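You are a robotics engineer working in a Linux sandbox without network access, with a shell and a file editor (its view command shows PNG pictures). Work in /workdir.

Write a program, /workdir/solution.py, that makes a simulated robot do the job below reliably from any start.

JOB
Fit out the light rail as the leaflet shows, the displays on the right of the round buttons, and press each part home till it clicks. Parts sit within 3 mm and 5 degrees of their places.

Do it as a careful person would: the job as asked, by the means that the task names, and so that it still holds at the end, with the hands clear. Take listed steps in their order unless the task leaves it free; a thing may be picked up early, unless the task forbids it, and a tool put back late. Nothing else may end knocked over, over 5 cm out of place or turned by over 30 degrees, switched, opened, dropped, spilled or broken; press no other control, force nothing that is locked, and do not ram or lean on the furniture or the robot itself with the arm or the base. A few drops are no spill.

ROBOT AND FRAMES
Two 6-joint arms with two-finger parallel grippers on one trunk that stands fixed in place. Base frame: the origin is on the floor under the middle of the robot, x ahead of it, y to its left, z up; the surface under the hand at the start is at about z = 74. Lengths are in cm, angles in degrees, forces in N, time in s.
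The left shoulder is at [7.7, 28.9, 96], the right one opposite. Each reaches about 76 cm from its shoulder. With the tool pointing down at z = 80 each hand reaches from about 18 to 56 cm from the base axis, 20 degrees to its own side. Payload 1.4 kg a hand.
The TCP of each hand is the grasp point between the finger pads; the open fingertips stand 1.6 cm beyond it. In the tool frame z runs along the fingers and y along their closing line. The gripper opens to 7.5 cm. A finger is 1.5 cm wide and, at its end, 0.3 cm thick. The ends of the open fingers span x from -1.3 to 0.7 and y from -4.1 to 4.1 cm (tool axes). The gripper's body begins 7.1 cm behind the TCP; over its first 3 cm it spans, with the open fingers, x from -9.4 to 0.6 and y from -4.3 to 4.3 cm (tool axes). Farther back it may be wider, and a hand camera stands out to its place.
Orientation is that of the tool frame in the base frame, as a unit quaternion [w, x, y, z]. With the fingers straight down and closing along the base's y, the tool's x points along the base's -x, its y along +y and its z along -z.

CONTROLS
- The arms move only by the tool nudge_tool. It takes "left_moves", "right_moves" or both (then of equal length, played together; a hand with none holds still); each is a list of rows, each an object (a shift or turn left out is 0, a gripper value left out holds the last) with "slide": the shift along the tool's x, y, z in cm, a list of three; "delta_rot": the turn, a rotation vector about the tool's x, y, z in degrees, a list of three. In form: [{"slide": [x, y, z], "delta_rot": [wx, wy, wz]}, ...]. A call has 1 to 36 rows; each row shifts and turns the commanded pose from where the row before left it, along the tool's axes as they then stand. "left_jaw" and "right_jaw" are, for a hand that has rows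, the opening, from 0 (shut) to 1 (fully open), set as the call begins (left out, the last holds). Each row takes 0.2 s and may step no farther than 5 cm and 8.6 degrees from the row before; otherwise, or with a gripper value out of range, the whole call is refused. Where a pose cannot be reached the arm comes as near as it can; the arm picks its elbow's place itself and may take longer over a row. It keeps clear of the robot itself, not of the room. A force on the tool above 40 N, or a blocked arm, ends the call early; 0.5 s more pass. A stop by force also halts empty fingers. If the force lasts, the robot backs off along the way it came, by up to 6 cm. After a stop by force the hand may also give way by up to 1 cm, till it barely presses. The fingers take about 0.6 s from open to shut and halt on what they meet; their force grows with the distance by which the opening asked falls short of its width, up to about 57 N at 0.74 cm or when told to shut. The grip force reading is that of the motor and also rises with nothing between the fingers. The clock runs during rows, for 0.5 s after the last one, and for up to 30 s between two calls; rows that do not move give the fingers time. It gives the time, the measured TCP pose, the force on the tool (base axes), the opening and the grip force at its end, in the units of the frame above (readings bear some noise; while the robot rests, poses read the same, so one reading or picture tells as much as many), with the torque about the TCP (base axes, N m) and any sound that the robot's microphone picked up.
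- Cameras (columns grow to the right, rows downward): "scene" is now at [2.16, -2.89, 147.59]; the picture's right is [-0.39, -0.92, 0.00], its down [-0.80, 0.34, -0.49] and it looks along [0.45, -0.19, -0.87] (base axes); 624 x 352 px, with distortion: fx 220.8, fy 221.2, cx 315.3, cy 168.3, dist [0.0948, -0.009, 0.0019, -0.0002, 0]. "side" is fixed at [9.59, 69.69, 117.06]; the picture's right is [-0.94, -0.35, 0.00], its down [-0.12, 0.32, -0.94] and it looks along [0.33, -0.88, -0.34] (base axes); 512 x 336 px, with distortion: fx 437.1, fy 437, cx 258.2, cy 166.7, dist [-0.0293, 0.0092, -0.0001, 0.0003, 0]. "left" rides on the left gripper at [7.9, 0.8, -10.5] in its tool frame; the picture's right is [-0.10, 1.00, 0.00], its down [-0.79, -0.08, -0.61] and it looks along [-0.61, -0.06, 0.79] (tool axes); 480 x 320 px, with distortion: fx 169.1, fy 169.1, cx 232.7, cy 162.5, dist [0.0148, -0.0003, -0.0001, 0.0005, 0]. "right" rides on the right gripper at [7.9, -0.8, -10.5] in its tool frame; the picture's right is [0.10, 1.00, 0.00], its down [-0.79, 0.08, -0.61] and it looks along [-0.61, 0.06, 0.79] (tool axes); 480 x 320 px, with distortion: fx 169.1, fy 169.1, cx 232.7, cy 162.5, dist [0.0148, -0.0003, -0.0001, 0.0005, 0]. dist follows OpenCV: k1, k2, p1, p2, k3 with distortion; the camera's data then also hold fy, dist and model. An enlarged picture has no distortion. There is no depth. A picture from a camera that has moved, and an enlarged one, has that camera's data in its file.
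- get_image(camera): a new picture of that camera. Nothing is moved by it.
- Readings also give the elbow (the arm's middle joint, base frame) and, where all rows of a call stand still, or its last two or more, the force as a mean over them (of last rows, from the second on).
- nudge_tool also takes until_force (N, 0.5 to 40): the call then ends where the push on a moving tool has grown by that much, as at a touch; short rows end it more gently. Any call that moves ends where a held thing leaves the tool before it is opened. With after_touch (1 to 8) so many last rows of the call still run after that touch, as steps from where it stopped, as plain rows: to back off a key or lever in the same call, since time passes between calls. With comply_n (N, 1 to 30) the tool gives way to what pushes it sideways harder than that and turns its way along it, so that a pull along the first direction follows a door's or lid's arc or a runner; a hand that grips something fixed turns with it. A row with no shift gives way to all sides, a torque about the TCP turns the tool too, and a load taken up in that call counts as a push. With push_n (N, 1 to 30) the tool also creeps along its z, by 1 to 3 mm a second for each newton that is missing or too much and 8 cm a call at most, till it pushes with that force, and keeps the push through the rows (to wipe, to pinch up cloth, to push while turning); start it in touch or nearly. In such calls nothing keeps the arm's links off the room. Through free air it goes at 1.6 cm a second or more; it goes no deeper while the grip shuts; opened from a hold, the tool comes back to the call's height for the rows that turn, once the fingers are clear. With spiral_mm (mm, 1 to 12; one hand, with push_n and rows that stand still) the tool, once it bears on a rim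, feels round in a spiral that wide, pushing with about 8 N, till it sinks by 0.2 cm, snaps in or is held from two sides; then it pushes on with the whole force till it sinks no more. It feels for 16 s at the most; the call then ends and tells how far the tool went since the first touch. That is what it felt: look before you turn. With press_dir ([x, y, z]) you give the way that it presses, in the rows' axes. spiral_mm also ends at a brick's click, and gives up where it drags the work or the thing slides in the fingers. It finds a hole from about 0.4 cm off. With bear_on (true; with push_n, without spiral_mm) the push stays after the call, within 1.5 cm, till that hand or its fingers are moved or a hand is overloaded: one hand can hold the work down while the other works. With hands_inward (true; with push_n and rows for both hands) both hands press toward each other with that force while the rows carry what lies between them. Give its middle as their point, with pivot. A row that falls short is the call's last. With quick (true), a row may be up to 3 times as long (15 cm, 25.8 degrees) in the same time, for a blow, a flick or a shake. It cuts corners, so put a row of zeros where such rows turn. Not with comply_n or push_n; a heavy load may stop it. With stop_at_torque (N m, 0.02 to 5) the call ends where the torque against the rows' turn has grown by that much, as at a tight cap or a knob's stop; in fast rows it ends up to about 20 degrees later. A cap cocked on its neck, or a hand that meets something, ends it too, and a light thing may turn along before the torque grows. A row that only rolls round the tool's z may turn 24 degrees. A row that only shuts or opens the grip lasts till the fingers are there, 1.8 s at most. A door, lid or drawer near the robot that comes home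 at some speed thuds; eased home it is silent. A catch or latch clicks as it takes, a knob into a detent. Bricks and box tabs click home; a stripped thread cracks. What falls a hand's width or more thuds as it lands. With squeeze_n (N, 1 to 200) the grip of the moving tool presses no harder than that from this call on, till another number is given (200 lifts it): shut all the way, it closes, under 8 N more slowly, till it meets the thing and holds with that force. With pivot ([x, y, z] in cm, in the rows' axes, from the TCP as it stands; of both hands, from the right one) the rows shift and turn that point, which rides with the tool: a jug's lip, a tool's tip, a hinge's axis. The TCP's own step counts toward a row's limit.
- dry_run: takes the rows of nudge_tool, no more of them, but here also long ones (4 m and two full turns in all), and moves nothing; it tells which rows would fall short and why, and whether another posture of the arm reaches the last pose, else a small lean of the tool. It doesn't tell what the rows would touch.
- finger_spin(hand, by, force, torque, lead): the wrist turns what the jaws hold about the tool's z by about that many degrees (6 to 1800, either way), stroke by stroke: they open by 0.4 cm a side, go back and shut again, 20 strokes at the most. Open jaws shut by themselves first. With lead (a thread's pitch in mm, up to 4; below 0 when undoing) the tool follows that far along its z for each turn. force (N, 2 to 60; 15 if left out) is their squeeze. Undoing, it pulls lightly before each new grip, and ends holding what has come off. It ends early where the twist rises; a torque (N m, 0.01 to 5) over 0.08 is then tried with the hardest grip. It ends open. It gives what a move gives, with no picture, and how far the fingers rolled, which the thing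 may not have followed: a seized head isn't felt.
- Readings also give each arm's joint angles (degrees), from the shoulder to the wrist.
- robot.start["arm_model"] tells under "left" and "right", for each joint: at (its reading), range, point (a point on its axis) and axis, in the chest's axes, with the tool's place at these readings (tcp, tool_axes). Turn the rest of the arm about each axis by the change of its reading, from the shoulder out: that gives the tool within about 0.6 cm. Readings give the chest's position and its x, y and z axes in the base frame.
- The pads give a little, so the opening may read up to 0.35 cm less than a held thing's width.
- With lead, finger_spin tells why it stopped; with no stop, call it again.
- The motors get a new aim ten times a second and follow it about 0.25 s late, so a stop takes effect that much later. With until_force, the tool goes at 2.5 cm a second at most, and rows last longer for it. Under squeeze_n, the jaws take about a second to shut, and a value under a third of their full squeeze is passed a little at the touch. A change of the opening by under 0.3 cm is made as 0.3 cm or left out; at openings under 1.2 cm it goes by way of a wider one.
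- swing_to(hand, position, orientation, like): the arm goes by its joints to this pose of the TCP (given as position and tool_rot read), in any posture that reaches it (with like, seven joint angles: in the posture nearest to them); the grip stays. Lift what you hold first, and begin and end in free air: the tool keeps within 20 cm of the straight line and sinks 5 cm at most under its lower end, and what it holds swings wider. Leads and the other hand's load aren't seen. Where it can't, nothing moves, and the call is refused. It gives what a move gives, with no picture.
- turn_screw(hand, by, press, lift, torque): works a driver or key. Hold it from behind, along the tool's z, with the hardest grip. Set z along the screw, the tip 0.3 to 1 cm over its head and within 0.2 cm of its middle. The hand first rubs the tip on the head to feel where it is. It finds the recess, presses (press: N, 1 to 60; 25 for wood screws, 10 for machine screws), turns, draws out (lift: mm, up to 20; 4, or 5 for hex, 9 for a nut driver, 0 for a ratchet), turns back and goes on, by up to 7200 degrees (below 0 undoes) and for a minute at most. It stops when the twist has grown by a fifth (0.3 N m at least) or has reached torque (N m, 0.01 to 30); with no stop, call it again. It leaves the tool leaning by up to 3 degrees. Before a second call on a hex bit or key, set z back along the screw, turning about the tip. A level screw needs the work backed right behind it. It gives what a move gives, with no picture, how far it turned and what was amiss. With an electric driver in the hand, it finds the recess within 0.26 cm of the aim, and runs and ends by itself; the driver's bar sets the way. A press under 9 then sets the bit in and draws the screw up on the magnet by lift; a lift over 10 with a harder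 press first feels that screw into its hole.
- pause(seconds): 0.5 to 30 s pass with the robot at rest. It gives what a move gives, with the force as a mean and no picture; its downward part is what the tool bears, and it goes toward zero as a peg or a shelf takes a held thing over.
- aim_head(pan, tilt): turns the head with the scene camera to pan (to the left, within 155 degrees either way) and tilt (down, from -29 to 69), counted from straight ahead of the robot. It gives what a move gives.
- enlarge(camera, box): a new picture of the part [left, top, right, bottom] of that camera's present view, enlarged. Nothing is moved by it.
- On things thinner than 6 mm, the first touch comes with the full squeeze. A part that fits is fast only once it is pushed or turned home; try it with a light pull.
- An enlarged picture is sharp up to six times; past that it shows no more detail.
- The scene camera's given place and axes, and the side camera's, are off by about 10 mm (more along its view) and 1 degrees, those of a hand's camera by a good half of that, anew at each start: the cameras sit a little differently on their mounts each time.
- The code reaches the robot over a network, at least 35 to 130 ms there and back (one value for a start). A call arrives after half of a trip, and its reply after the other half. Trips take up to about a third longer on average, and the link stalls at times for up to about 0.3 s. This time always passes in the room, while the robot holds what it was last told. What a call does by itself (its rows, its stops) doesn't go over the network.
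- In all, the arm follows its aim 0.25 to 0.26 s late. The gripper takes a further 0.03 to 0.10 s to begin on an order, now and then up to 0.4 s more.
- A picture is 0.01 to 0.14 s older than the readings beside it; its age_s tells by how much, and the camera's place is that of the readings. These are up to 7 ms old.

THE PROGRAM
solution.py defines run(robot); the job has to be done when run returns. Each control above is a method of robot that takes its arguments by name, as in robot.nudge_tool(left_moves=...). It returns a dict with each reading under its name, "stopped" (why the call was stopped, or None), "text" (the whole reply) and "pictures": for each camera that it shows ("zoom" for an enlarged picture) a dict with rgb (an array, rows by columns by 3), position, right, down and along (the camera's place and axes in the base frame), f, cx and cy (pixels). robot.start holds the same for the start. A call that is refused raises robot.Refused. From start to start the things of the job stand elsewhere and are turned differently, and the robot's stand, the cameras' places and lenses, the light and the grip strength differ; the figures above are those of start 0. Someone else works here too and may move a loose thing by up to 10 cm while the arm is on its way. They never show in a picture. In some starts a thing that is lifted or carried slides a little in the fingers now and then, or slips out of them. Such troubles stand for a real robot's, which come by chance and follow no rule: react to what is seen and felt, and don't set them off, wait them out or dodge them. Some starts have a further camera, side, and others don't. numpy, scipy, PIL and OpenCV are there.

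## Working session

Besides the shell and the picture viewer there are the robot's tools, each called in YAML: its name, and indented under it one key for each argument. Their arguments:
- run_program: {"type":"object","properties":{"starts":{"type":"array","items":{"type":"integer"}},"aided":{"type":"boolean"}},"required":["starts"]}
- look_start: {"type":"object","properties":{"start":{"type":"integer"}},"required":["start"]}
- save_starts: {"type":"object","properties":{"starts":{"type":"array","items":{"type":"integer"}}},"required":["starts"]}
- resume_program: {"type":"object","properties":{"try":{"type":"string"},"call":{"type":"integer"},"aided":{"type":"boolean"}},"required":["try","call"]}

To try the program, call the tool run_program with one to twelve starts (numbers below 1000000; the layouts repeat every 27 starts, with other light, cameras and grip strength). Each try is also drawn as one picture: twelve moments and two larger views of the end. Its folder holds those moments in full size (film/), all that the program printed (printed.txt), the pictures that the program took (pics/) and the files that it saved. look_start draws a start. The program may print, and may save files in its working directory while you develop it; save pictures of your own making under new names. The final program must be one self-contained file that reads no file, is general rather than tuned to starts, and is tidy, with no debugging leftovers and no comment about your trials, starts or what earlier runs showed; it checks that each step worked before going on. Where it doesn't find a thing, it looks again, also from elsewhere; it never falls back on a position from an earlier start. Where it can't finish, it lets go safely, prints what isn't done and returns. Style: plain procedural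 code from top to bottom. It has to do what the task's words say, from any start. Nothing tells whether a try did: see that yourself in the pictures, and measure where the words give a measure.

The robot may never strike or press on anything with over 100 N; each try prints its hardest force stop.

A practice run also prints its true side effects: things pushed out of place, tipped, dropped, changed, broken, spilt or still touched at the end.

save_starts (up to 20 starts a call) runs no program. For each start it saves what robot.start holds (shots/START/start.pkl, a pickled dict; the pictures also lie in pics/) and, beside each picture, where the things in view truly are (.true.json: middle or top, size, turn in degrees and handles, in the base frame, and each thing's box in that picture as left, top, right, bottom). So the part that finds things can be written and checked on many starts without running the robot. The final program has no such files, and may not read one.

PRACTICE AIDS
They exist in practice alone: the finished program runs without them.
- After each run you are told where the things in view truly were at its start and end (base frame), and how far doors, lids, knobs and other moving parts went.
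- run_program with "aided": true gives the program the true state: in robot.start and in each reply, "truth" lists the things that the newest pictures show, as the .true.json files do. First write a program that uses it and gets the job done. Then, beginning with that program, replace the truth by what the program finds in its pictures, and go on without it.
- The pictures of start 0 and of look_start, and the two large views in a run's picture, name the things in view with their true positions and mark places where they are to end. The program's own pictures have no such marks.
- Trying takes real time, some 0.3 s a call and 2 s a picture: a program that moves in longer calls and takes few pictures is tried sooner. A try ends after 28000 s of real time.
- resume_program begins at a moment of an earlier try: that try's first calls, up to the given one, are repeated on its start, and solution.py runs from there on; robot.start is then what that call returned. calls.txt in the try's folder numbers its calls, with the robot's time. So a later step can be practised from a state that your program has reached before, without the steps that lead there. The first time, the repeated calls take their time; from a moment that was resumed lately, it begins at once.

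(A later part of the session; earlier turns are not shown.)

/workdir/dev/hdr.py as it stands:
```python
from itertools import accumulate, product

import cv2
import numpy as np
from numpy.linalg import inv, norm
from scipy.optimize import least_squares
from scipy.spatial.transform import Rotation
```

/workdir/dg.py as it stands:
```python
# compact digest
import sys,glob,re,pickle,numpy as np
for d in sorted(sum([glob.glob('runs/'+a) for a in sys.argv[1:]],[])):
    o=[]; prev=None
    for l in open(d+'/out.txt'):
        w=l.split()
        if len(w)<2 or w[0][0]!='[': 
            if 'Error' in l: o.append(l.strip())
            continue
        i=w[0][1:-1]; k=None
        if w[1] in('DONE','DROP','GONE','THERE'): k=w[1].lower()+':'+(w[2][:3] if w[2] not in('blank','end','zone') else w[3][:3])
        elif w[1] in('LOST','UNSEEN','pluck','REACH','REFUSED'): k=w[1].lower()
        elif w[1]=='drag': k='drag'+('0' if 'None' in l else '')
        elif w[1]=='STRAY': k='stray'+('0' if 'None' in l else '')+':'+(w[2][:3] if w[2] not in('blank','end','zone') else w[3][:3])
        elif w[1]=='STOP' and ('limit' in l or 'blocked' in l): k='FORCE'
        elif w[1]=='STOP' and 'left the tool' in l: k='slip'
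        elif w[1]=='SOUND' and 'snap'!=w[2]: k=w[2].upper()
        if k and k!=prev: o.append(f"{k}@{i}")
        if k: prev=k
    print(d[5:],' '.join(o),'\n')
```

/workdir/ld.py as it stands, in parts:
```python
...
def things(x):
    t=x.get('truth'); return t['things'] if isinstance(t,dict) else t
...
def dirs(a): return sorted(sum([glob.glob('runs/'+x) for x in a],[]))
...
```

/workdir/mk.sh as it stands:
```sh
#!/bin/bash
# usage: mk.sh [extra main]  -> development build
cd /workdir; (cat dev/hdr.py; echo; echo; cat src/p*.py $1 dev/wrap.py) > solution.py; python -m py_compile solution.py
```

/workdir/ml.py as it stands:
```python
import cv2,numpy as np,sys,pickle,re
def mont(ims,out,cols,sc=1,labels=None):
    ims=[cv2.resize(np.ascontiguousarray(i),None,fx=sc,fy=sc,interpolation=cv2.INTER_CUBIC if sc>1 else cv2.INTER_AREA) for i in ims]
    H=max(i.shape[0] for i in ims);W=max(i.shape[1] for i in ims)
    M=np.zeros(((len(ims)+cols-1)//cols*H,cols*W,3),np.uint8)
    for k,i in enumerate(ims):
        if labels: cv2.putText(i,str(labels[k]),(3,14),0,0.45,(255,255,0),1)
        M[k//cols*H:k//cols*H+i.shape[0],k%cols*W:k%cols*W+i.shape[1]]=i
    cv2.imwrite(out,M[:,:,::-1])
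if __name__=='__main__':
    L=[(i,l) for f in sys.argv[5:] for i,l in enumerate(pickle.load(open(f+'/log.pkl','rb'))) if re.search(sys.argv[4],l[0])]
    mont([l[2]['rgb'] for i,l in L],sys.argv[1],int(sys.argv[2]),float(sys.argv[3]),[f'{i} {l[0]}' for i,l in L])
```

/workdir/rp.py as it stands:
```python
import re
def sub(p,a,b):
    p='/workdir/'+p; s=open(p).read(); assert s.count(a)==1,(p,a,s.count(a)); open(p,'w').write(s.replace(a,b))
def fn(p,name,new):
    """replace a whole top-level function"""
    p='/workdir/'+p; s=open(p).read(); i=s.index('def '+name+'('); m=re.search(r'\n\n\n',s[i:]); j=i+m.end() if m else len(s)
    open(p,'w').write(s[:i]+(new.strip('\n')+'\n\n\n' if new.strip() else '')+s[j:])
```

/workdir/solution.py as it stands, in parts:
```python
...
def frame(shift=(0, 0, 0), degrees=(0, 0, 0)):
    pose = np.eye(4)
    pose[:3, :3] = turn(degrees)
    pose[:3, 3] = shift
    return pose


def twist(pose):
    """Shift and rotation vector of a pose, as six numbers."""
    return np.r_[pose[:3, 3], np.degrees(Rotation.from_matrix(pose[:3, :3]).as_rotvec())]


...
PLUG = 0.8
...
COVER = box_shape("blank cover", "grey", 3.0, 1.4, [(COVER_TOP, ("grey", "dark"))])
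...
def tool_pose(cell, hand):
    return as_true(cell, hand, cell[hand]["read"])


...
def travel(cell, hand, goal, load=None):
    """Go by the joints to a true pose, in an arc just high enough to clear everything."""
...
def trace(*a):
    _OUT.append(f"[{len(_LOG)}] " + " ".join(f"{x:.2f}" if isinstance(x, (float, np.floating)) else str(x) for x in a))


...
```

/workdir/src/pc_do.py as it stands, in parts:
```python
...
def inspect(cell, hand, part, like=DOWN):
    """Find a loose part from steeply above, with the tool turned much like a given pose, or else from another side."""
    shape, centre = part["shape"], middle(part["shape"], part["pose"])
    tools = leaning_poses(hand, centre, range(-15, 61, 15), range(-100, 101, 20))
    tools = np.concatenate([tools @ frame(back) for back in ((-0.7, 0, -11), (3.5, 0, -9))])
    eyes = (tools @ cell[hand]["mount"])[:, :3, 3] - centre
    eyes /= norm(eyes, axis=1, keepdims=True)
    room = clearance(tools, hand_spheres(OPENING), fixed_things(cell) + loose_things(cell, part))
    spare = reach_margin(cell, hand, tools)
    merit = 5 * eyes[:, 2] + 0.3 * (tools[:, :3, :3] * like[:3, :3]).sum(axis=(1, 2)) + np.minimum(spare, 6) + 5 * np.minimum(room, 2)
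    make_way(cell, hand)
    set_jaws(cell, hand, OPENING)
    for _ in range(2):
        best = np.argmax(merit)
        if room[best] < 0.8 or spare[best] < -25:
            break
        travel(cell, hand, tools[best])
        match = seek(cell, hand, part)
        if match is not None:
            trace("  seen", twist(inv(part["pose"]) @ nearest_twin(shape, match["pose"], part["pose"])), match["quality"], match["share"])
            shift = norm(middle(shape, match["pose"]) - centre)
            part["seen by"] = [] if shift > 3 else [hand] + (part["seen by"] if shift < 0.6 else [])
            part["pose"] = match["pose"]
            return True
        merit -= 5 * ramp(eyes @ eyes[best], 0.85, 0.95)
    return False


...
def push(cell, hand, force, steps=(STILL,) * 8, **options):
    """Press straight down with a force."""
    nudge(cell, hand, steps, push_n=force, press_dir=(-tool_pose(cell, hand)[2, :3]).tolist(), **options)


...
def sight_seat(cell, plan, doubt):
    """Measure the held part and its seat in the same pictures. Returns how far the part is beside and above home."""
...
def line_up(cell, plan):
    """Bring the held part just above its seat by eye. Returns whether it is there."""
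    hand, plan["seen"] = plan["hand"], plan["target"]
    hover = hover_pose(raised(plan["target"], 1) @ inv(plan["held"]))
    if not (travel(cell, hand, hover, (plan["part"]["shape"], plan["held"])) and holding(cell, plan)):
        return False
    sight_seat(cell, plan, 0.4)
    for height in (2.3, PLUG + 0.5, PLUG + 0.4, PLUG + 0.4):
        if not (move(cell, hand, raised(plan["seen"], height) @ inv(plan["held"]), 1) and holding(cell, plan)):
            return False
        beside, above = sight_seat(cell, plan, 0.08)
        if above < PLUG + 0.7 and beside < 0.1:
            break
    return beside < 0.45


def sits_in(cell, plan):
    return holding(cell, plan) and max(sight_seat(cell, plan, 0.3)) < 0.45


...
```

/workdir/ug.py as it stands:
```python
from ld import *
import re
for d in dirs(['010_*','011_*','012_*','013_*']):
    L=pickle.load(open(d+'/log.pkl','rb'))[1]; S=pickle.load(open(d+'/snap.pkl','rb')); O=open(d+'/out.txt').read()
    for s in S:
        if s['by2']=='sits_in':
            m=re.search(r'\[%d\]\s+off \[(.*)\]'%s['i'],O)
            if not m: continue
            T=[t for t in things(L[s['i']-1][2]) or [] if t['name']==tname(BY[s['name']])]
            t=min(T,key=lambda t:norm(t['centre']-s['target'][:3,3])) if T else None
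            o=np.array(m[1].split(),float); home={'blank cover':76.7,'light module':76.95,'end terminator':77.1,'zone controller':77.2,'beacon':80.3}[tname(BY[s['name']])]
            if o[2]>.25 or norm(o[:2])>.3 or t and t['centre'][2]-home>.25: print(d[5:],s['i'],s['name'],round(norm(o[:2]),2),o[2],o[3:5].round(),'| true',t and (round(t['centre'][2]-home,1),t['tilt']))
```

```bash
cd /workdir && sed -i "s/'011_\*',//" ug.py && OMP_NUM_THREADS=1 python ug.py
```

```text
012_start1 141 blank cover 0.15 0.85 [1. 1.] | true (0.7, 1)
012_start1 187 blank cover 0.56 -0.13 [ 0. -1.] | true (0.2, 5)
012_start1 202 blank cover 0.13 0.32 [-1. -2.] | true (0.7, 8)
012_start1 342 end terminator 0.17 0.26 [-1.  4.] | true (0.1, 1)
012_start1 345 end terminator 0.06 0.37 [-0.  0.] | true (0.1, 1)
012_start1 843 beacon 0.09 0.13 [2. 5.] | true (0.4, 5)
012_start1 846 beacon 0.07 0.15 [1. 4.] | true (0.5, 3)
012_start14 86 blank cover 0.07 0.36 [-3.  1.] | true (0.3, 5)
012_start14 568 end terminator 0.2 0.35 [-1.  4.] | true (0.6, 5)
012_start14 571 end terminator 0.16 0.38 [-1.  3.] | true (0.6, 3)
012_start14 725 beacon 0.14 0.44 [0. 4.] | true (0.5, 5)
012_start14 728 beacon 0.13 0.49 [-0.  4.] | true (0.5, 5)
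012_start15 514 end terminator 0.09 0.28 [-0.  4.] | true (0.1, 2)
012_start15 517 end terminator 0.12 0.3 [0. 3.] | true (0.1, 0)
012_start18 79 blank cover 0.13 0.28 [-1.  0.] | true (0.1, 3)
012_start18 117 blank cover 0.19 0.75 [-0.  2.] | true (0.7, 4)
012_start18 235 end terminator 0.07 0.49 [-1.  4.] | true (0.6, 4)
012_start18 239 end terminator 0.64 0.23 [-2.  7.] | true (0.1, 6)
012_start19 135 blank cover 0.03 0.37 [-3. -0.] | true (0.3, 4)
012_start19 216 end terminator 0.68 -0.63 [-0.  4.] | true (0.1, 7)
012_start19 251 end terminator 0.06 0.45 [1. 4.] | true (0.5, 6)
012_start19 255 end terminator 0.01 0.4 [0. 6.] | true (0.5, 8)
012_start4 221 blank cover 0.3 0.44 [3. 0.] | true (0.3, 5)
012_start4 480 end terminator 0.1 0.8 [-1.  3.] | true None
012_start4 532 end terminator 0.02 0.26 [-1. -4.] | true None
013_start20 295 end terminator 0.07 0.69 [-1.  4.] | true (0.6, 4)
013_start20 299 end terminator 0.04 0.34 [1. 9.] | true (0.2, 6)
013_start22 265 blank cover 0.5 0.11 [ 1. -1.] | true (0.8, 179)
013_start22 280 blank cover 0.56 0.11 [ 3. -2.] | true (1.0, 176)
013_start22 359 blank cover 1.51 0.11 [ 0. -0.] | true (0.8, 179)
013_start22 374 blank cover 0.05 0.27 [4. 4.] | true (1.0, 175)
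013_start22 1058 end terminator 0.21 0.85 [-1.  2.] | true (0.9, 45)
013_start22 1062 end terminator 0.57 1.34 [-1.  4.] | true (1.4, 42)
013_start22 1075 end terminator 0.13 0.86 [-1.  2.] | true (0.9, 45)
013_start22 1079 end terminator 0.93 1.52 [-1.  5.] | true (1.5, 41)
013_start23 82 blank cover 0.04 0.63 [-2.  0.] | true (0.5, 4)
013_start24 130 blank cover 0.16 0.51 [-3. -1.] | true (0.3, 5)
013_start24 145 blank cover 0.16 0.42 [ 0. -1.] | true (0.2, 4)
013_start24 179 blank cover 0.13 0.8 [ 0. -0.] | true (0.7, 1)
013_start24 343 end terminator 0.01 0.73 [-1.  5.] | true (0.6, 6)
013_start25 119 blank cover 0.14 0.27 [-2. -3.] | true (0.3, 4)
013_start25 154 blank cover 0.01 0.4 [3. 1.] | true (0.4, 1)
013_start25 621 zone controller 0.77 1.03 [2. 4.] | true (0.9, 2)
013_start25 636 zone controller 0.1 0.28 [-4.  2.] | true (0.2, 4)
013_start26 310 blank cover 0.12 0.18 [-2. -0.] | true (0.3, 3)
013_start26 661 blue module 0.46 1.28 [3. 5.] | true (1.0, 5)
013_start26 682 blue module 0.04 0.52 [2. 5.] | true (0.2, 4)
013_start26 836 red module 0.11 0.75 [ 2. -2.] | true (0.8, 13)
013_start26 854 red module 0.15 0.26 [2. 2.] | true (0.3, 4)
```

```bash
cd /workdir && grep -n "0.45" src/pc_do.py && python - <<'E'
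from rp import *
sub('src/pc_do.py','''max(sight_seat(cell, plan, 0.3)) < 0.45''','''max(sight_seat(cell, plan, 0.3)) < 0.55''')
sub('src/pc_do.py','''        if above < PLUG + 0.7 and beside < 0.1:
            break
    return beside < 0.45
''','''        if above < PLUG + 0.7 and beside < 0.1:
            break
    if above > COVER["high"][2] and shape["high"][0] > 2:  # A long part may have caught on its neighbour's top.
        step = 0.15 * plan["seen"][:3, 0] @ tool_pose(cell, hand)[:3, :3]
        push(cell, hand, 4, [frame(way * step) for way in [-1] * 3 + [1] * 6 + [-1] * 3])
        trace("  wiggled", twist(inv(plan["seen"]) @ tool_pose(cell, hand) @ plan["held"]), cell["reading"][hand + "_wrist_force"])
    return beside < 0.45
''')
sub('src/pc_do.py','''    hand, plan["seen"] = plan["hand"], plan["target"]
''','''    hand, shape, plan["seen"] = plan["hand"], plan["part"]["shape"], plan["target"]
''')
sub('src/pc_do.py','''travel(cell, hand, hover, (plan["part"]["shape"], plan["held"]))''','''travel(cell, hand, hover, (shape, plan["held"]))''')
sub('src/pc_do.py','''    for _ in range(2):
        if not line_up(cell, plan):
            return False
        cell["clicked"], upright = False, tool_pose(cell, hand)[2, 2] < -0.9
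''','''    for _ in range(2):
        cell["clicked"] = False
        if not line_up(cell, plan):
            return False
        upright = tool_pose(cell, hand)[2, 2] < -0.9
''')
E
./mk.sh && grep -c DROP solution.py; grep -h "SOUND" runs/01*/out.txt | cut -d' ' -f2- | sort | uniq -c | sort -rn | head
```

```text
274:    return beside < 0.45
278:    return holding(cell, plan) and max(sight_seat(cell, plan, 0.3)) < 0.45
0
    209 SOUND snap
      4 SOUND thud
      3 SOUND pop
      1 SOUND thud, thud, thud, thud
      1 SOUND thud, thud
```

run_program:
  starts: [34,38,40,48,52,53]
  aided: true

```text
start 34: the program ran to its end; ended at 1084 s after 691 calls; force stops 0; side effects: none; picture: runs/014_start34/film.png
truly, at the start (base frame, cm): end terminator middle [49.3, -13.8, 75.0], turned 108.0 degrees; zone controller middle [78.3, 20.0, 75.6], turned -124.0 degrees; light module middle [50.6, -54.9, 75.3], turned -38.0 degrees; blank cover middle [64.9, -19.4, 75.1], turned 8.0 degrees; light module middle [51.2, 35.5, 75.3], turned -96.0 degrees; blank cover middle [45.4, -30.1, 75.1], turned 45.0 degrees; light module middle [44.2, -21.6, 75.3], turned -69.0 degrees; blank cover middle [49.4, -37.4, 75.1], turned -158.0 degrees; light module middle [64.0, -8.0, 75.3], turned 104.0 degrees; end terminator middle [64.7, 10.4, 75.0], turned -89.0 degrees; beacon middle [46.7, 9.7, 75.5], turned -23.0 degrees
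truly, at the end (base frame, cm): end terminator middle [53.0, 15.4, 77.1], turned -57.0 degrees; zone controller middle [53.0, 10.8, 77.2], turned -90.0 degrees; light module middle [53.0, 4.3, 77.0], turned -89.0 degrees; blank cover middle [53.0, -20.5, 76.7], turned 90.0 degrees; light module middle [53.0, -5.6, 77.0], turned -90.0 degrees; blank cover middle [53.0, -10.6, 76.7], turned 90.0 degrees; light module middle [53.0, -15.6, 77.0], turned -91.0 degrees; blank cover middle [53.0, -0.7, 76.7], turned -90.0 degrees; light module middle [53.0, -25.5, 76.9], turned -90.0 degrees; end terminator middle [53.0, -30.4, 77.1], turned -90.0 degrees; beacon middle [53.0, 12.0, 80.3], turned 116.0 degrees
Done: every part has clicked home on the rail.

start 38: the program ran to its end; ended at 896 s after 569 calls; force stops 0; side effects: none; picture: runs/014_start38/film.png
truly, at the start (base frame, cm): end terminator middle [49.7, 32.8, 75.0], turned -6.0 degrees; zone controller middle [55.0, 3.9, 75.6], turned -121.0 degrees; light module middle [43.4, -36.6, 75.3], turned -129.0 degrees; blank cover middle [54.6, -23.0, 75.1], turned -101.0 degrees; light module middle [36.1, 45.4, 75.3], turned 94.0 degrees; blank cover middle [74.7, -28.6, 75.1], turned 113.0 degrees; light module middle [61.3, -45.8, 75.3], turned 133.0 degrees; blank cover middle [42.0, 14.7, 75.1], turned 154.0 degrees; light module middle [32.1, 17.3, 75.3], turned -26.0 degrees; end terminator middle [51.0, 23.7, 75.0], turned -10.0 degrees; beacon middle [67.8, 34.8, 75.5], turned 109.0 degrees
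truly, at the end (base frame, cm): end terminator middle [48.0, 20.4, 77.1], turned 117.0 degrees; zone controller middle [48.0, 15.8, 77.2], turned -90.0 degrees; light module middle [48.0, 9.3, 76.9], turned -90.0 degrees; blank cover middle [48.0, -5.6, 76.7], turned -90.0 degrees; light module middle [48.0, -0.6, 76.9], turned -90.0 degrees; blank cover middle [48.0, -15.5, 76.7], turned -89.0 degrees; light module middle [48.0, -10.5, 76.9], turned -90.0 degrees; blank cover middle [48.0, 4.3, 76.7], turned -90.0 degrees; light module middle [48.0, -20.5, 77.0], turned -90.0 degrees; end terminator middle [48.0, -25.4, 77.1], turned -81.0 degrees; beacon middle [48.0, 17.0, 80.3], turned 130.0 degrees
Done: every part has clicked home on the rail.

start 40: the program ran to its end; ended at 1064 s after 642 calls; force stops 0; side effects: none; picture: runs/014_start40/film.png
truly, at the start (base frame, cm): end terminator middle [51.8, 29.8, 75.0], turned -112.0 degrees; zone controller middle [53.9, -34.4, 75.6], turned -43.0 degrees; light module middle [49.6, -45.3, 75.3], turned 90.0 degrees; blank cover middle [40.9, -38.4, 75.1], turned 169.0 degrees; light module middle [70.0, 7.3, 75.3], turned 90.0 degrees; blank cover middle [33.9, -37.6, 75.1], turned -154.0 degrees; light module middle [37.0, -21.5, 75.3], turned 154.0 degrees; blank cover middle [54.3, -17.7, 75.1], turned -162.0 degrees; light module middle [42.1, -4.5, 75.3], turned -121.0 degrees; end terminator middle [59.3, 8.0, 75.0], turned -38.0 degrees; beacon middle [43.3, 18.7, 75.5], turned 34.0 degrees
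truly, at the end (base frame, cm): end terminator middle [48.0, -35.4, 77.1], turned -135.0 degrees; zone controller middle [48.0, 5.8, 77.2], turned -90.0 degrees; light module middle [48.0, -0.7, 77.0], turned -90.0 degrees; blank cover middle [48.0, -5.7, 76.7], turned -90.0 degrees; light module middle [48.0, -10.6, 77.0], turned -89.0 degrees; blank cover middle [48.0, -15.6, 76.7], turned -90.0 degrees; light module middle [48.0, -20.5, 76.9], turned -89.0 degrees; blank cover middle [48.0, -25.5, 76.7], turned -90.0 degrees; light module middle [48.0, -30.5, 76.9], turned -89.0 degrees; end terminator middle [48.0, 10.4, 77.1], turned 176.0 degrees; beacon middle [48.0, 7.0, 80.3], turned -60.0 degrees
Done: every part has clicked home on the rail.

start 48: the program ran to its end; ended at 1128 s after 703 calls; force stops 0; side effects: none; picture: runs/014_start48/film.png
truly, at the start (base frame, cm): end terminator middle [54.9, 23.5, 75.0], turned 6.0 degrees; zone controller middle [39.0, 10.3, 75.6], turned -93.0 degrees; light module middle [62.5, -53.9, 75.3], turned 38.0 degrees; blank cover middle [58.9, -19.3, 75.1], turned 133.0 degrees; light module middle [31.3, 21.4, 75.3], turned -82.0 degrees; blank cover middle [59.1, -39.7, 75.1], turned -130.0 degrees; light module middle [73.7, -36.0, 75.3], turned -6.0 degrees; blank cover middle [52.9, -33.9, 75.1], turned 95.0 degrees; light module middle [39.6, -11.9, 75.3], turned 158.0 degrees; end terminator middle [55.1, 18.2, 75.0], turned 36.0 degrees; beacon middle [52.7, 2.2, 75.5], turned 61.0 degrees
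truly, at the end (base frame, cm): end terminator middle [48.0, -35.4, 77.1], turned -107.0 degrees; zone controller middle [48.0, 5.8, 77.2], turned -90.0 degrees; light module middle [48.0, -0.7, 77.0], turned -90.0 degrees; blank cover middle [48.0, -25.5, 76.7], turned 90.0 degrees; light module middle [48.0, -10.6, 76.9], turned -90.0 degrees; blank cover middle [48.0, -15.6, 76.7], turned -92.0 degrees; light module middle [48.0, -20.5, 76.9], turned -91.0 degrees; blank cover middle [48.0, -5.7, 76.7], turned 90.0 degrees; light module middle [48.0, -30.5, 77.1], turned -90.0 degrees; end terminator middle [48.0, 10.4, 77.1], turned 34.0 degrees; beacon middle [48.0, 7.0, 80.3], turned -130.0 degrees
Done: every part has clicked home on the rail.

start 52: the program ran to its end; ended at 880 s after 568 calls; force stops 0; side effects: none; picture: runs/014_start52/film.png
truly, at the start (base frame, cm): end terminator middle [57.1, 6.7, 75.0], turned 3.0 degrees; zone controller middle [57.9, -1.7, 75.6], turned 115.0 degrees; light module middle [60.6, -41.8, 75.3], turned -43.0 degrees; blank cover middle [49.5, -47.0, 75.1], turned 11.0 degrees; light module middle [65.7, 42.8, 75.3], turned -166.0 degrees; blank cover middle [41.3, -22.2, 75.1], turned 4.0 degrees; light module middle [32.4, -7.8, 75.3], turned -21.0 degrees; blank cover middle [55.6, -25.5, 75.1], turned 58.0 degrees; light module middle [42.3, 16.5, 75.3], turned -1.0 degrees; end terminator middle [60.9, 20.5, 75.0], turned -85.0 degrees; beacon middle [39.9, 33.6, 75.5], turned -22.0 degrees
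truly, at the end (base frame, cm): end terminator middle [48.0, -25.4, 77.1], turned -104.0 degrees; zone controller middle [48.0, 15.8, 77.2], turned -90.0 degrees; light module middle [48.0, 9.3, 76.9], turned -90.0 degrees; blank cover middle [48.0, -5.6, 76.7], turned 90.0 degrees; light module middle [48.0, -0.6, 76.9], turned -90.0 degrees; blank cover middle [48.0, 4.3, 76.7], turned -90.0 degrees; light module middle [48.0, -10.6, 76.9], turned -90.0 degrees; blank cover middle [48.0, -15.5, 76.7], turned 90.0 degrees; light module middle [48.0, -20.5, 76.9], turned -90.0 degrees; end terminator middle [48.0, 20.4, 77.1], turned 89.0 degrees; beacon middle [48.0, 17.0, 80.3], turned 97.0 degrees
Done: every part has clicked home on the rail.

start 53: the program ran to its end; ended at 1291 s after 730 calls; force stops 0; side effects: none; picture: runs/014_start53/film.png
truly, at the start (base frame, cm): end terminator middle [36.3, 9.7, 75.0], turned -171.0 degrees; zone controller middle [40.4, -0.6, 75.6], turned 83.0 degrees; light module middle [30.9, -21.4, 75.3], turned 143.0 degrees; blank cover middle [32.9, -9.7, 75.1], turned 133.0 degrees; light module middle [56.1, -5.6, 75.3], turned 67.0 degrees; blank cover middle [55.0, -32.6, 75.1], turned -154.0 degrees; light module middle [55.4, 9.2, 75.3], turned 147.0 degrees; blank cover middle [61.0, -40.8, 75.1], turned 57.0 degrees; light module middle [65.0, 24.7, 75.3], turned -82.0 degrees; end terminator middle [36.0, 18.5, 75.0], turned 59.0 degrees; beacon middle [53.8, 27.0, 75.5], turned -96.0 degrees
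truly, at the end (base frame, cm): end terminator middle [48.0, 20.4, 77.1], turned 93.0 degrees; zone controller middle [48.0, 15.8, 77.2], turned -90.0 degrees; light module middle [48.0, 9.3, 77.0], turned -89.0 degrees; blank cover middle [48.0, 4.3, 76.7], turned 90.0 degrees; light module middle [48.0, -0.6, 77.0], turned -90.0 degrees; blank cover middle [48.0, -5.6, 76.7], turned -89.0 degrees; light module middle [48.0, -10.5, 76.9], turned -90.0 degrees; blank cover middle [48.0, -15.5, 76.7], turned 91.0 degrees; light module middle [48.0, -20.4, 77.0], turned -90.0 degrees; end terminator middle [48.0, -25.4, 77.1], turned -132.0 degrees; beacon middle [48.0, 17.0, 80.3], turned 59.0 degrees
Done: every part has clicked home on the rail.
```

```bash
cd /workdir && python dg.py '014_*' | cut -c1-220 | head -50; grep -h "lower\|  down\| down \|wiggled" runs/014_*/out.txt | cut -c1-110 | head -50; grep -n -B12 "DONE green" runs/014_start48/out.txt | cut -c1-140
```

```text
014_start34 reach@70 done:cov@104 done:ter@230 done:blu@281 lost@290 done:red@355 done:yel@384 slip@414 lost@414 done:gre@467 drag@478 done:ter@523 drag@527 reach@612 done:con@617 done:bea@683 

014_start38 done:cov@85 done:ter@201 done:blu@248 done:red@280 done:yel@317 done:gre@373 done:con@434 done:bea@491 done:ter@561 

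014_start40 done:cov@78 done:ter@199 reach@248 done:ter@259 done:blu@292 slip@328 lost@328 done:red@422 done:yel@449 slip@485 lost@485 done:gre@521 done:con@575 done:bea@634 

014_start48 done:cov@97 slip@152 lost@152 done:cov@202 done:ter@337 slip@371 lost@371 done:ter@450 done:blu@497 done:red@523 done:yel@570 done:gre@596 done:con@635 drag@646 done:bea@695 

014_start52 done:cov@78 done:ter@191 done:blu@295 done:red@357 done:yel@390 done:gre@443 done:con@504 done:bea@560 

014_start53 done:cov@92 done:ter@261 done:blu@360 done:red@406 slip@440 lost@440 done:yel@506 slip@543 lost@543 done:gre@625 done:con@664 done:bea@722 

[76]   lower 0.27 [-0.4, 0.2, 5.5]
[76]   down [ 0.01  0.03  0.9  -0.11 -0.1   0.11] [-0.4, 0.2, 5.5]
[191]   lower 1.14 [-0.3, 0.9, 5.4]
[191]   down [-0.03  0.12 -0.12  0.02  0.3   0.07] [-0.3, 0.9, 5.4]
[246]   lower 0.63 [-2.2, -2.6, 3.7]
[246]   down [ 0.   -0.    0.33 -0.06  0.05 -0.24] [-2.2, -2.6, 3.7]
[318]   lower 0.56 [-0.4, 0.1, 3.6]
[318]   down [-0.08 -0.03  0.39 -0.06  0.1   0.31] [-0.4, 0.1, 3.6]
[401]   lower 0.69 [1.1, -1.4, 5.9]
[401]   down [-0.01 -0.13  0.44 -0.61  0.13  0.11] [1.1, -1.4, 5.9]
[452]   wiggled [ 0.06 -0.01  1.16  0.18  0.68  0.01] [-3.3, -1.2, -0.3]
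[556]   lower 1.07 [-2.5, -0.6, 6.0]
[556]   down [0.08 0.54 0.11 1.07 0.05 0.69] [-2.5, -0.6, 6.0]
[588]   wiggled [ 0.07  0.09  2.02  0.24 -0.13  0.24] [3.6, -1.4, 8.2]
[636]   lower 0.83 [0.5, -1.3, 4.7]
[636]   down [-0.12 -0.04  0.29  0.78 -2.05  0.28] [0.5, -1.3, 4.7]
[127]   lower 0.54 [-0.9, -1.4, 5.0]
[127]   down [ 0.16  0.47  0.33  1.36 -0.7   0.78] [-0.9, -1.4, 5.0]
[172]   lower 1.00 [0.1, 1.6, 5.4]
[172]   down [ 0.02 -0.   -0.09 -0.06  0.03  0.22] [0.1, 1.6, 5.4]
[218]   lower 0.61 [1.1, 2.3, 5.9]
[218]   down [ 0.02  0.1   0.39  0.23  0.19 -0.17] [1.1, 2.3, 5.9]
[334]   lower 0.71 [0.0, 1.3, 4.4]
[334]   down [-0.01 -0.02  0.2   0.01  0.23  0.27] [0.0, 1.3, 4.4]
[390]   lower 0.70 [0.0, -1.7, 4.6]
[390]   down [-0.15  0.15  0.35  0.25  0.19  0.51] [0.0, -1.7, 4.6]
[451]   lower 0.93 [0.1, 0.7, 3.4]
[451]   down [-0.05  0.08 -0.08  0.05 -0.22  0.02] [0.1, 0.7, 3.4]
[519]   lower 0.97 [-0.4, 1.1, 4.0]
[519]   down [ 0.02 -0.03  0.16  0.59 -0.29  0.04] [-0.4, 1.1, 4.0]
[168]   lower 1.22 [-1.2, 1.5, 4.4]
[169]   lower 0.00 [-1.5, 1.9, 4.3]
[169]   down [ 0.19  0.09  0.03  0.11  0.1  -0.06] [-1.5, 1.9, 4.3]
[216]   lower 1.04 [0.1, -0.1, 5.3]
[216]   down [ 0.    0.06  0.29  0.31 -0.65  0.39] [0.1, -0.1, 5.3]
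[311]   lower 0.72 [0.7, 1.3, 5.3]
[311]   down [ 0.09 -0.41  0.02 -0.89 -0.36 -0.49] [0.7, 1.3, 5.3]
[355]   lower 1.02 [-1.0, 1.1, 4.3]
[355]   down [ 0.05  0.08 -0.12 -0.43  0.14  0.17] [-1.0, 1.1, 4.3]
[373]   lower 1.09 [-1.3, 0.8, 5.2]
[373]   down [-0.07 -0.1   0.4  -0.66  2.04  0.65] [-1.3, 0.8, 5.2]
[393]   lower 0.68 [0.9, 1.0, 4.8]
[393]   down [ 0.5   0.18  0.13  0.46 -1.08 -0.44] [0.9, 1.0, 4.8]
[444]   wiggled [-0.09 -0.06  0.52 -0.04  0.67  0.43] [-1.3, 0.9, 3.7]
[467]   lower 0.45 [0.9, -0.5, 3.2]
[467]   down [-0.08 -0.02  0.39  0.23  0.3  -0.11] [0.9, -0.5, 3.2]
[537]   lower 0.87 [1.6, 0.5, 6.1]
[537]   down [ 0.13 -0.03  0.31  0.05 -0.28 -0.08] [1.6, 0.5, 6.1]
[591]   lower 1.13 [-0.3, 1.5, 5.1]
[591]   down [ 0.16 -0.08 -0.09  0.07  0.23 -0.04] [-0.3, 1.5, 5.1]
374-[585]   rail [ 0.   -0.04 -0.03  0.06  1.24 -0.02] 0.90 160
375-[585]   off [ 0.28 -0.03  6.74 -0.37 -1.45 -0.34]
376-[588]   held [-0.01 -0.   -0.01  0.   -0.01 -0.  ] 0.83 94
377-[588]   rail [-0.01 -0.05  0.02  0.05  1.3   0.05] 0.91 165
378-[588]   off [ 0.06 -0.11  2.33 -0.09 -0.05 -0.1 ]
379-[591]   held [-0.03  0.    0.01  0.    0.06  0.  ] 0.78 87
380-[591]   rail [-0.17 -0.07  0.03  0.05  1.26  0.24] 0.95 175
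381-[591]   off [ 0.04 -0.02  1.23 -0.05 -0.08 -0.09]
382-[592]   pushed [-0.07 -0.02  0.35  0.16 -0.3  -0.21] [-0.9, 1.1, 14.5]  957.4
383-[593] STOP in row 8 (right hand): it sank and bears again, or is held from two sides
384-[593] SOUND snap
385-[593]   spiral [ 0.18 -0.01  0.3  -1.13  0.33 -0.15] [-4.0, 0.8, 1.8]  967.7 /  [0.04, -0.03, -0.19]
386:[596] DONE green module
```

View /workdir/runs/014_start48/film.png

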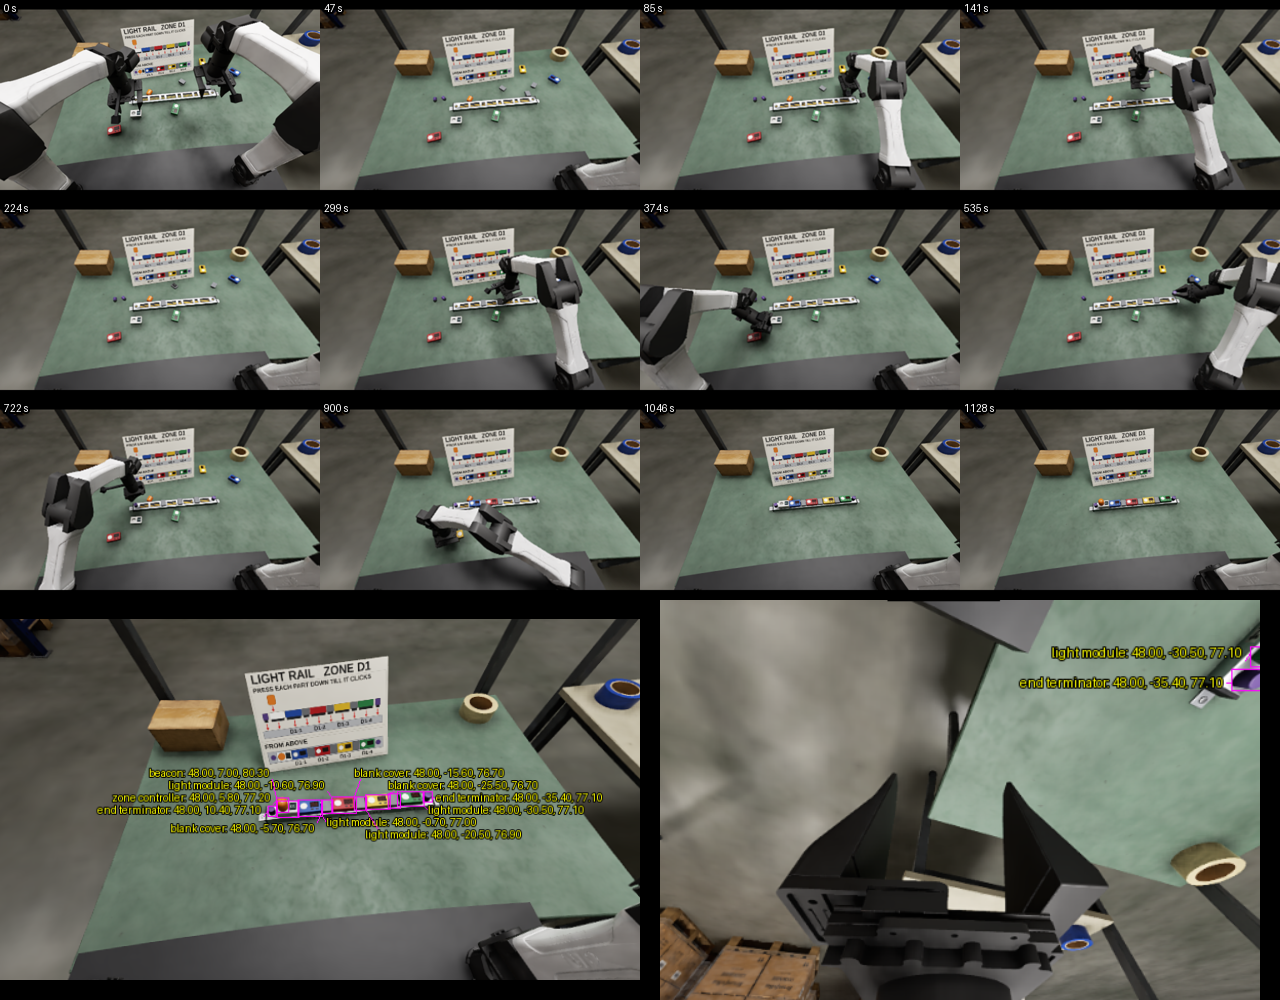

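```bash
cd /workdir && cat > uh.py <<'E'
from ld import *
L=pickle.load(open('runs/014_start48/log.pkl','rb'))[1]
for i in list(range(589,602))+[700]:
    n,k,x=L[i-1]; T=[t for t in things(x) or [] if t['name']=='light module' and abs(t['centre'][1]+30.5)<1]
    print(i,n,{a:b for a,b in k.items() if 'moves' not in a and a!='press_dir'},x.get('right_position'),x.get('right_wrist_force'),x.get('heard'),T and (T[0]['centre'],T[0]['tilt']))
print(T); print(L[592][2]['text'][:900])
E
python uh.py | cut -c1-330; cat runs/014_start48/printed.txt | tail -3; ls runs/014_start48
```

```text
589 nudge_tool {} [48.03, -30.54, 78.9] [0.0, -0.4, -0.7] None ([48.0, -30.5, 78.0], 1)
590 get_image {'camera': 'right'} None None None ([48.0, -30.5, 78.0], 1)
591 enlarge {'camera': 'right', 'box': [111, 65, 351, 225]} None None None ([48.0, -30.5, 78.0], 1)
592 nudge_tool {'push_n': 14} [48.02, -30.51, 77.98] [-0.9, 1.1, 14.5] None ([48.0, -30.5, 77.2], 0)
593 nudge_tool {'push_n': 26, 'spiral_mm': 6} [48.05, -30.78, 77.93] [-4.0, 0.8, 1.8] snap ([48.0, -30.5, 77.1], 2)
594 nudge_tool {'push_n': 3} [48.09, -30.8, 77.91] [-3.3, 1.3, 3.9] None ([48.0, -30.5, 77.1], 2)
595 nudge_tool {'right_jaw': 1.0} [48.01, -30.68, 78.01] [0.3, -0.1, 0.2] None ([48.0, -30.5, 77.1], 2)
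596 nudge_tool {} [48.21, -31.04, 82.95] [0.2, -0.1, -0.8] None ([48.0, -30.5, 77.1], 2)
597 nudge_tool {} [12.15, -52.41, 100.23] [0.6, -2.0, 0.2] None ([48.0, -30.5, 77.1], 2)
598 nudge_tool {'left_jaw': 1.0} [12.15, -52.41, 100.23] [0.3, -1.0, -0.2] None ([48.0, -30.5, 77.1], 2)
599 nudge_tool {} [12.14, -52.39, 100.23] [0.0, 0.7, -0.5] None ([48.0, -30.5, 77.1], 2)
600 enlarge {'camera': 'left', 'box': [125, 40, 325, 173]} None None None ([48.0, -30.5, 77.1], 2)
601 nudge_tool {} [12.14, -52.39, 100.23] [-0.4, -1.2, 0.7] None ([48.0, -30.5, 77.1], 2)
700 enlarge {'camera': 'scene', 'box': [249, 109, 405, 197]} None None None ([48.0, -30.5, 77.1], 2)
[{'name': 'light module', 'centre': [48.0, -30.5, 77.1], 'size': [6.6, 4.0, 2.6], 'yaw': -90.0, 'tilt': 2, 'foot_top_z': [75.7, 78.5]}]
t: 967.7
left_position: [12.14, 52.06, 100.05]
left_tool_rot: [-0.003, -0.607, 0.795, 0.0]
left_wrist_force: [-0.7, 0.1, -0.1]
left_mean force: [-0.02, 0.09, -0.01]
left_wrist_torque: [-0.03, -0.02, -0.01]
left_gripper_width: 0.0
left_grip_force: 45.3
left_joint angles: [-74.4, 0.5, 0.0, 99.5, 80.3, 90.2, 0.3]
left_elbow: [6.61, 32.21, 122.38]
right_position: [48.05, -30.78, 77.93]
right_tool_rot: [-0.04, 0.709, -0.702, -0.059]
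right_wrist_force: [-4.0, 0.8, 1.8]
right_mean force: [-0.8, 0.73, 9.05]
right_wrist_torque: [-0.1, -0.35, -0.04]
right_gripper_width: 3.9
right_grip_force: 58.6
right_joint angles: [1.7, 44.9, 0.0, 88.0, 48.4, 81.9, -89.0]
right_elbow: [26.6, -29.4, 114.71]
right joints allow a turn about the tool's z of: [210.0, -20.0]
the right tool went since the first touch: [0.04, -0.03, -0.19]
chest position: [0.0, 0.01, 96.02]
chest axes: [[1.0, 0.0, 0.0], [0.0, 1.0, 0.0],
Done: every part has clicked home on the rail.
calls.txt
film
film.png
log.pkl
out.txt
pics
printed.txt
snap.pkl
solution.py
```

```bash
cd /workdir && cat > ui.py <<'E'
from ld import *
import os,collections
H=collections.defaultdict(list)
for d in dirs(sys.argv[1:]):
    if not os.path.exists(d+'/log.pkl'): continue
    L=pickle.load(open(d+'/log.pkl','rb'))[1]
    i,T=next((i,things(e[2])) for i,e in list(enumerate(L))[::-1] if e[0]=='get_image' and e[1]['camera']=='scene')
    if i<len(L)-20: continue
    for t in T:
        if t['centre'][2]>76.5 and t['name'] in('blank cover','light module','end terminator','zone controller','beacon'):
            H[t['name']].append(t['tilt'])
            y=0 if t['name'] in('end terminator','beacon') else abs(abs(t['yaw'])-90)
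            if t['tilt']>2 or y>2: print(d,t['name'],t['centre'],t['tilt'],y)
for n in H: print(n,np.bincount(H[n])[:10])
E
python ui.py '009_*' '01*'
```

```text
runs/010_start13 beacon [31.2, -10.2, 78.1] 90 0
end terminator [35]
zone controller [17]
light module [26 29 16]
blank cover [53]
beacon [14  0  0  0  0  0  0  0  0  0]
```

```bash
cd /workdir && cp -r src src_014 && cat > solution.py <<'E'
import numpy as np
def run(robot):
    S=[{"slide":[0,0,0]}]
    def show(r):
        p=robot.get_image(camera="right"); t=p['truth']; t=t['things'] if isinstance(t,dict) else t
        print(r['right_position'],r['right_wrist_force'],r.get('heard'),[(x['centre'],x['tilt'],x['foot_top_z']) for x in t if x['name']=='light module' and abs(x['centre'][1]+30.5)<1])
    show(robot.nudge_tool(right_moves=S*4,right_jaw=0))
    for f in (15,15,30,30):
        show(robot.nudge_tool(right_moves=S*10,push_n=f))
    show(robot.nudge_tool(right_moves=[{"slide":[0,0,-1]}]*5))
E
```

```text
(no output)
```

resume_program:
  try: "014_start48"
  call: 596
  aided: true

```text
start 48: the program ran to its end; ended at 987 s after 12 calls; force stops 0; side effects: none; picture: runs/015_start48/film.png
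truly, at the start (base frame, cm): end terminator middle [54.9, 23.5, 75.0], turned 6.0 degrees; zone controller middle [39.0, 10.3, 75.6], turned -93.0 degrees; light module middle [62.5, -53.9, 75.3], turned 38.0 degrees; blank cover middle [58.9, -19.3, 75.1], turned 133.0 degrees; light module middle [31.3, 21.4, 75.3], turned -82.0 degrees; blank cover middle [59.1, -39.7, 75.1], turned -130.0 degrees; light module middle [73.7, -36.0, 75.3], turned -6.0 degrees; blank cover middle [52.9, -33.9, 75.1], turned 95.0 degrees; light module middle [39.6, -11.9, 75.3], turned 158.0 degrees; end terminator middle [55.1, 18.2, 75.0], turned 36.0 degrees; beacon middle [52.7, 2.2, 75.5], turned 61.0 degrees
truly, at the end (base frame, cm): end terminator middle [48.0, -35.4, 77.1], turned -107.0 degrees; zone controller middle [39.0, 10.3, 75.6], turned -93.0 degrees; light module middle [48.0, -0.7, 77.0], turned -90.0 degrees; blank cover middle [48.0, -25.5, 76.7], turned 90.0 degrees; light module middle [48.0, -10.6, 76.9], turned -90.0 degrees; blank cover middle [48.0, -15.6, 76.7], turned -92.0 degrees; light module middle [48.0, -20.5, 76.9], turned -91.0 degrees; blank cover middle [48.0, -5.7, 76.7], turned 90.0 degrees; light module middle [48.0, -30.5, 76.9], turned -90.0 degrees; end terminator middle [48.0, 10.4, 77.1], turned 34.0 degrees; beacon middle [52.7, 2.2, 75.5], turned 61.0 degrees; leaflet middle [76.3, -7.1, 87.3], turned -85.0 degrees
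[48.2, -31.06, 83.04] [0.0, -0.9, -2.0] None [([48.0, -30.5, 77.1], 2, [75.7, 78.5])]
[48.03, -30.71, 79.5] [-0.1, -0.2, 15.7] None [([48.0, -30.5, 76.9], 1, [75.6, 78.3])]
[48.03, -30.71, 79.49] [-0.9, 1.5, 15.2] None [([48.0, -30.5, 76.9], 0, [75.6, 78.2])]
[47.6, -30.8, 78.77] [-2.1, 3.0, 30.3] None [([48.0, -30.5, 76.9], 0, [75.6, 78.2])]
[47.57, -30.78, 78.73] [-1.9, 1.8, 30.0] None [([48.0, -30.5, 76.9], 0, [75.6, 78.2])]
[48.09, -31.06, 81.73] [-0.1, 0.9, -0.8] None [([48.0, -30.5, 76.9], 0, [75.6, 78.2])]
```

```bash
cd /workdir && cat > uj.py <<'E'
from ld import *
import re
for d in dirs(sys.argv[1:]):
    L=pickle.load(open(d+'/log.pkl','rb'))[1]; O=open(d+'/out.txt').read(); o=[]
    for m in re.finditer(r'\[(\d+)\]\s+lower (\S+) \[.*, (\S+)\]',O):
        i=int(m[1]); n,k,x=L[i-1]; h='left' if 'left_moves' in k else 'right'; p=np.array(x[h+'_position'])
        z=[min(things(L[j][2]),key=lambda t:norm(t['centre']-p))['foot_top_z'][0]-74 for j in (i-2,i-1)]
        o.append(f"{i}: {m[2]} f{L[i-2][2][h+'_wrist_force'][2]}>{m[3]} z{z[0]:.1f}>{z[1]:.1f}")
    print(d[5:],' | '.join(o))
E
python uj.py '014_*'
```

```text
014_start34 76: 0.27 f0.2>5.5 z0.1>-0.2 | 191: 1.14 f0.7>5.4 z0.8>-0.3 | 246: 0.63 f0.5>3.7 z0.6>0.0 | 318: 0.56 f0.6>3.6 z0.5>0.0 | 401: 0.69 f0.9>5.9 z0.6>0.0 | 556: 1.07 f0.0>6.0 z1.0>0.0 | 636: 0.83 f-0.4>4.7 z0.7>0.0
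014_start38 127: 0.54 f0.8>5.0 z0.5>0.0 | 172: 1.00 f0.8>5.4 z0.9>0.0 | 218: 0.61 f0.0>5.9 z0.5>0.0 | 334: 0.71 f0.2>4.4 z0.6>0.0 | 390: 0.70 f0.1>4.6 z0.6>0.0 | 451: 0.93 f0.3>3.4 z0.3>-0.6 | 519: 0.97 f0.3>4.0 z0.7>0.0
014_start40 168: 1.22 f0.4>4.4 z1.2>0.0 | 169: 0.00 f4.4>4.3 z0.0>0.0 | 216: 1.04 f1.0>5.3 z1.0>0.0 | 311: 0.72 f-0.1>5.3 z0.6>0.0 | 355: 1.02 f0.2>4.3 z0.9>0.0 | 373: 1.09 f0.1>5.2 z1.0>0.0 | 393: 0.68 f-0.1>4.8 z0.6>0.0 | 467: 0.45 f0.6>3.2 z0.4>0.0 | 537: 0.87 f-0.5>6.1 z0.8>0.0 | 591: 1.13 f-0.1>5.1 z0.7>-0.5
014_start48 220: 0.66 f0.7>6.5 z0.5>0.0 | 242: 0.98 f1.0>5.4 z0.9>0.0 | 304: 0.86 f0.5>4.7 z0.8>0.0 | 354: 1.07 f0.6>5.5 z1.0>0.0 | 398: 0.78 f0.1>5.4 z0.5>-0.3 | 467: 0.66 f0.7>5.7 z0.5>0.0 | 539: 0.63 f1.0>6.3 z0.5>0.0
014_start52 161: 1.42 f1.4>4.9 z1.3>0.0 | 162: -0.04 f4.9>4.6 z0.0>0.0 | 208: 1.03 f-0.1>4.2 z0.7>-0.3 | 266: 1.06 f0.3>5.3 z1.0>0.0 | 312: 0.92 f-0.1>5.7 z0.8>0.0 | 407: 0.88 f0.2>4.5 z0.8>0.0 | 462: 1.03 f-0.9>2.1 z1.0>0.0 | 520: 1.07 f0.8>5.8 z0.9>0.0
014_start53 187: 0.94 f0.2>4.6 z0.8>0.0 | 232: 1.05 f0.4>5.6 z0.9>-0.1 | 278: 0.92 f0.3>6.9 z0.9>0.0 | 323: 0.66 f1.1>4.9 z0.6>0.0 | 377: 0.68 f-0.1>5.4 z0.6>0.0 | 423: 0.54 f-0.2>5.2 z0.5>0.0 | 471: 0.64 f1.1>4.6 z0.5>0.0 | 523: 0.73 f0.6>5.1 z0.6>0.0 | 569: 0.51 f0.0>5.4 z-0.1>-0.5 | 588: 0.73 f-0.1>5.1 z0.7>0.0 | 682: 0.70 f0.8>4.8 z0.6>0.0
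```

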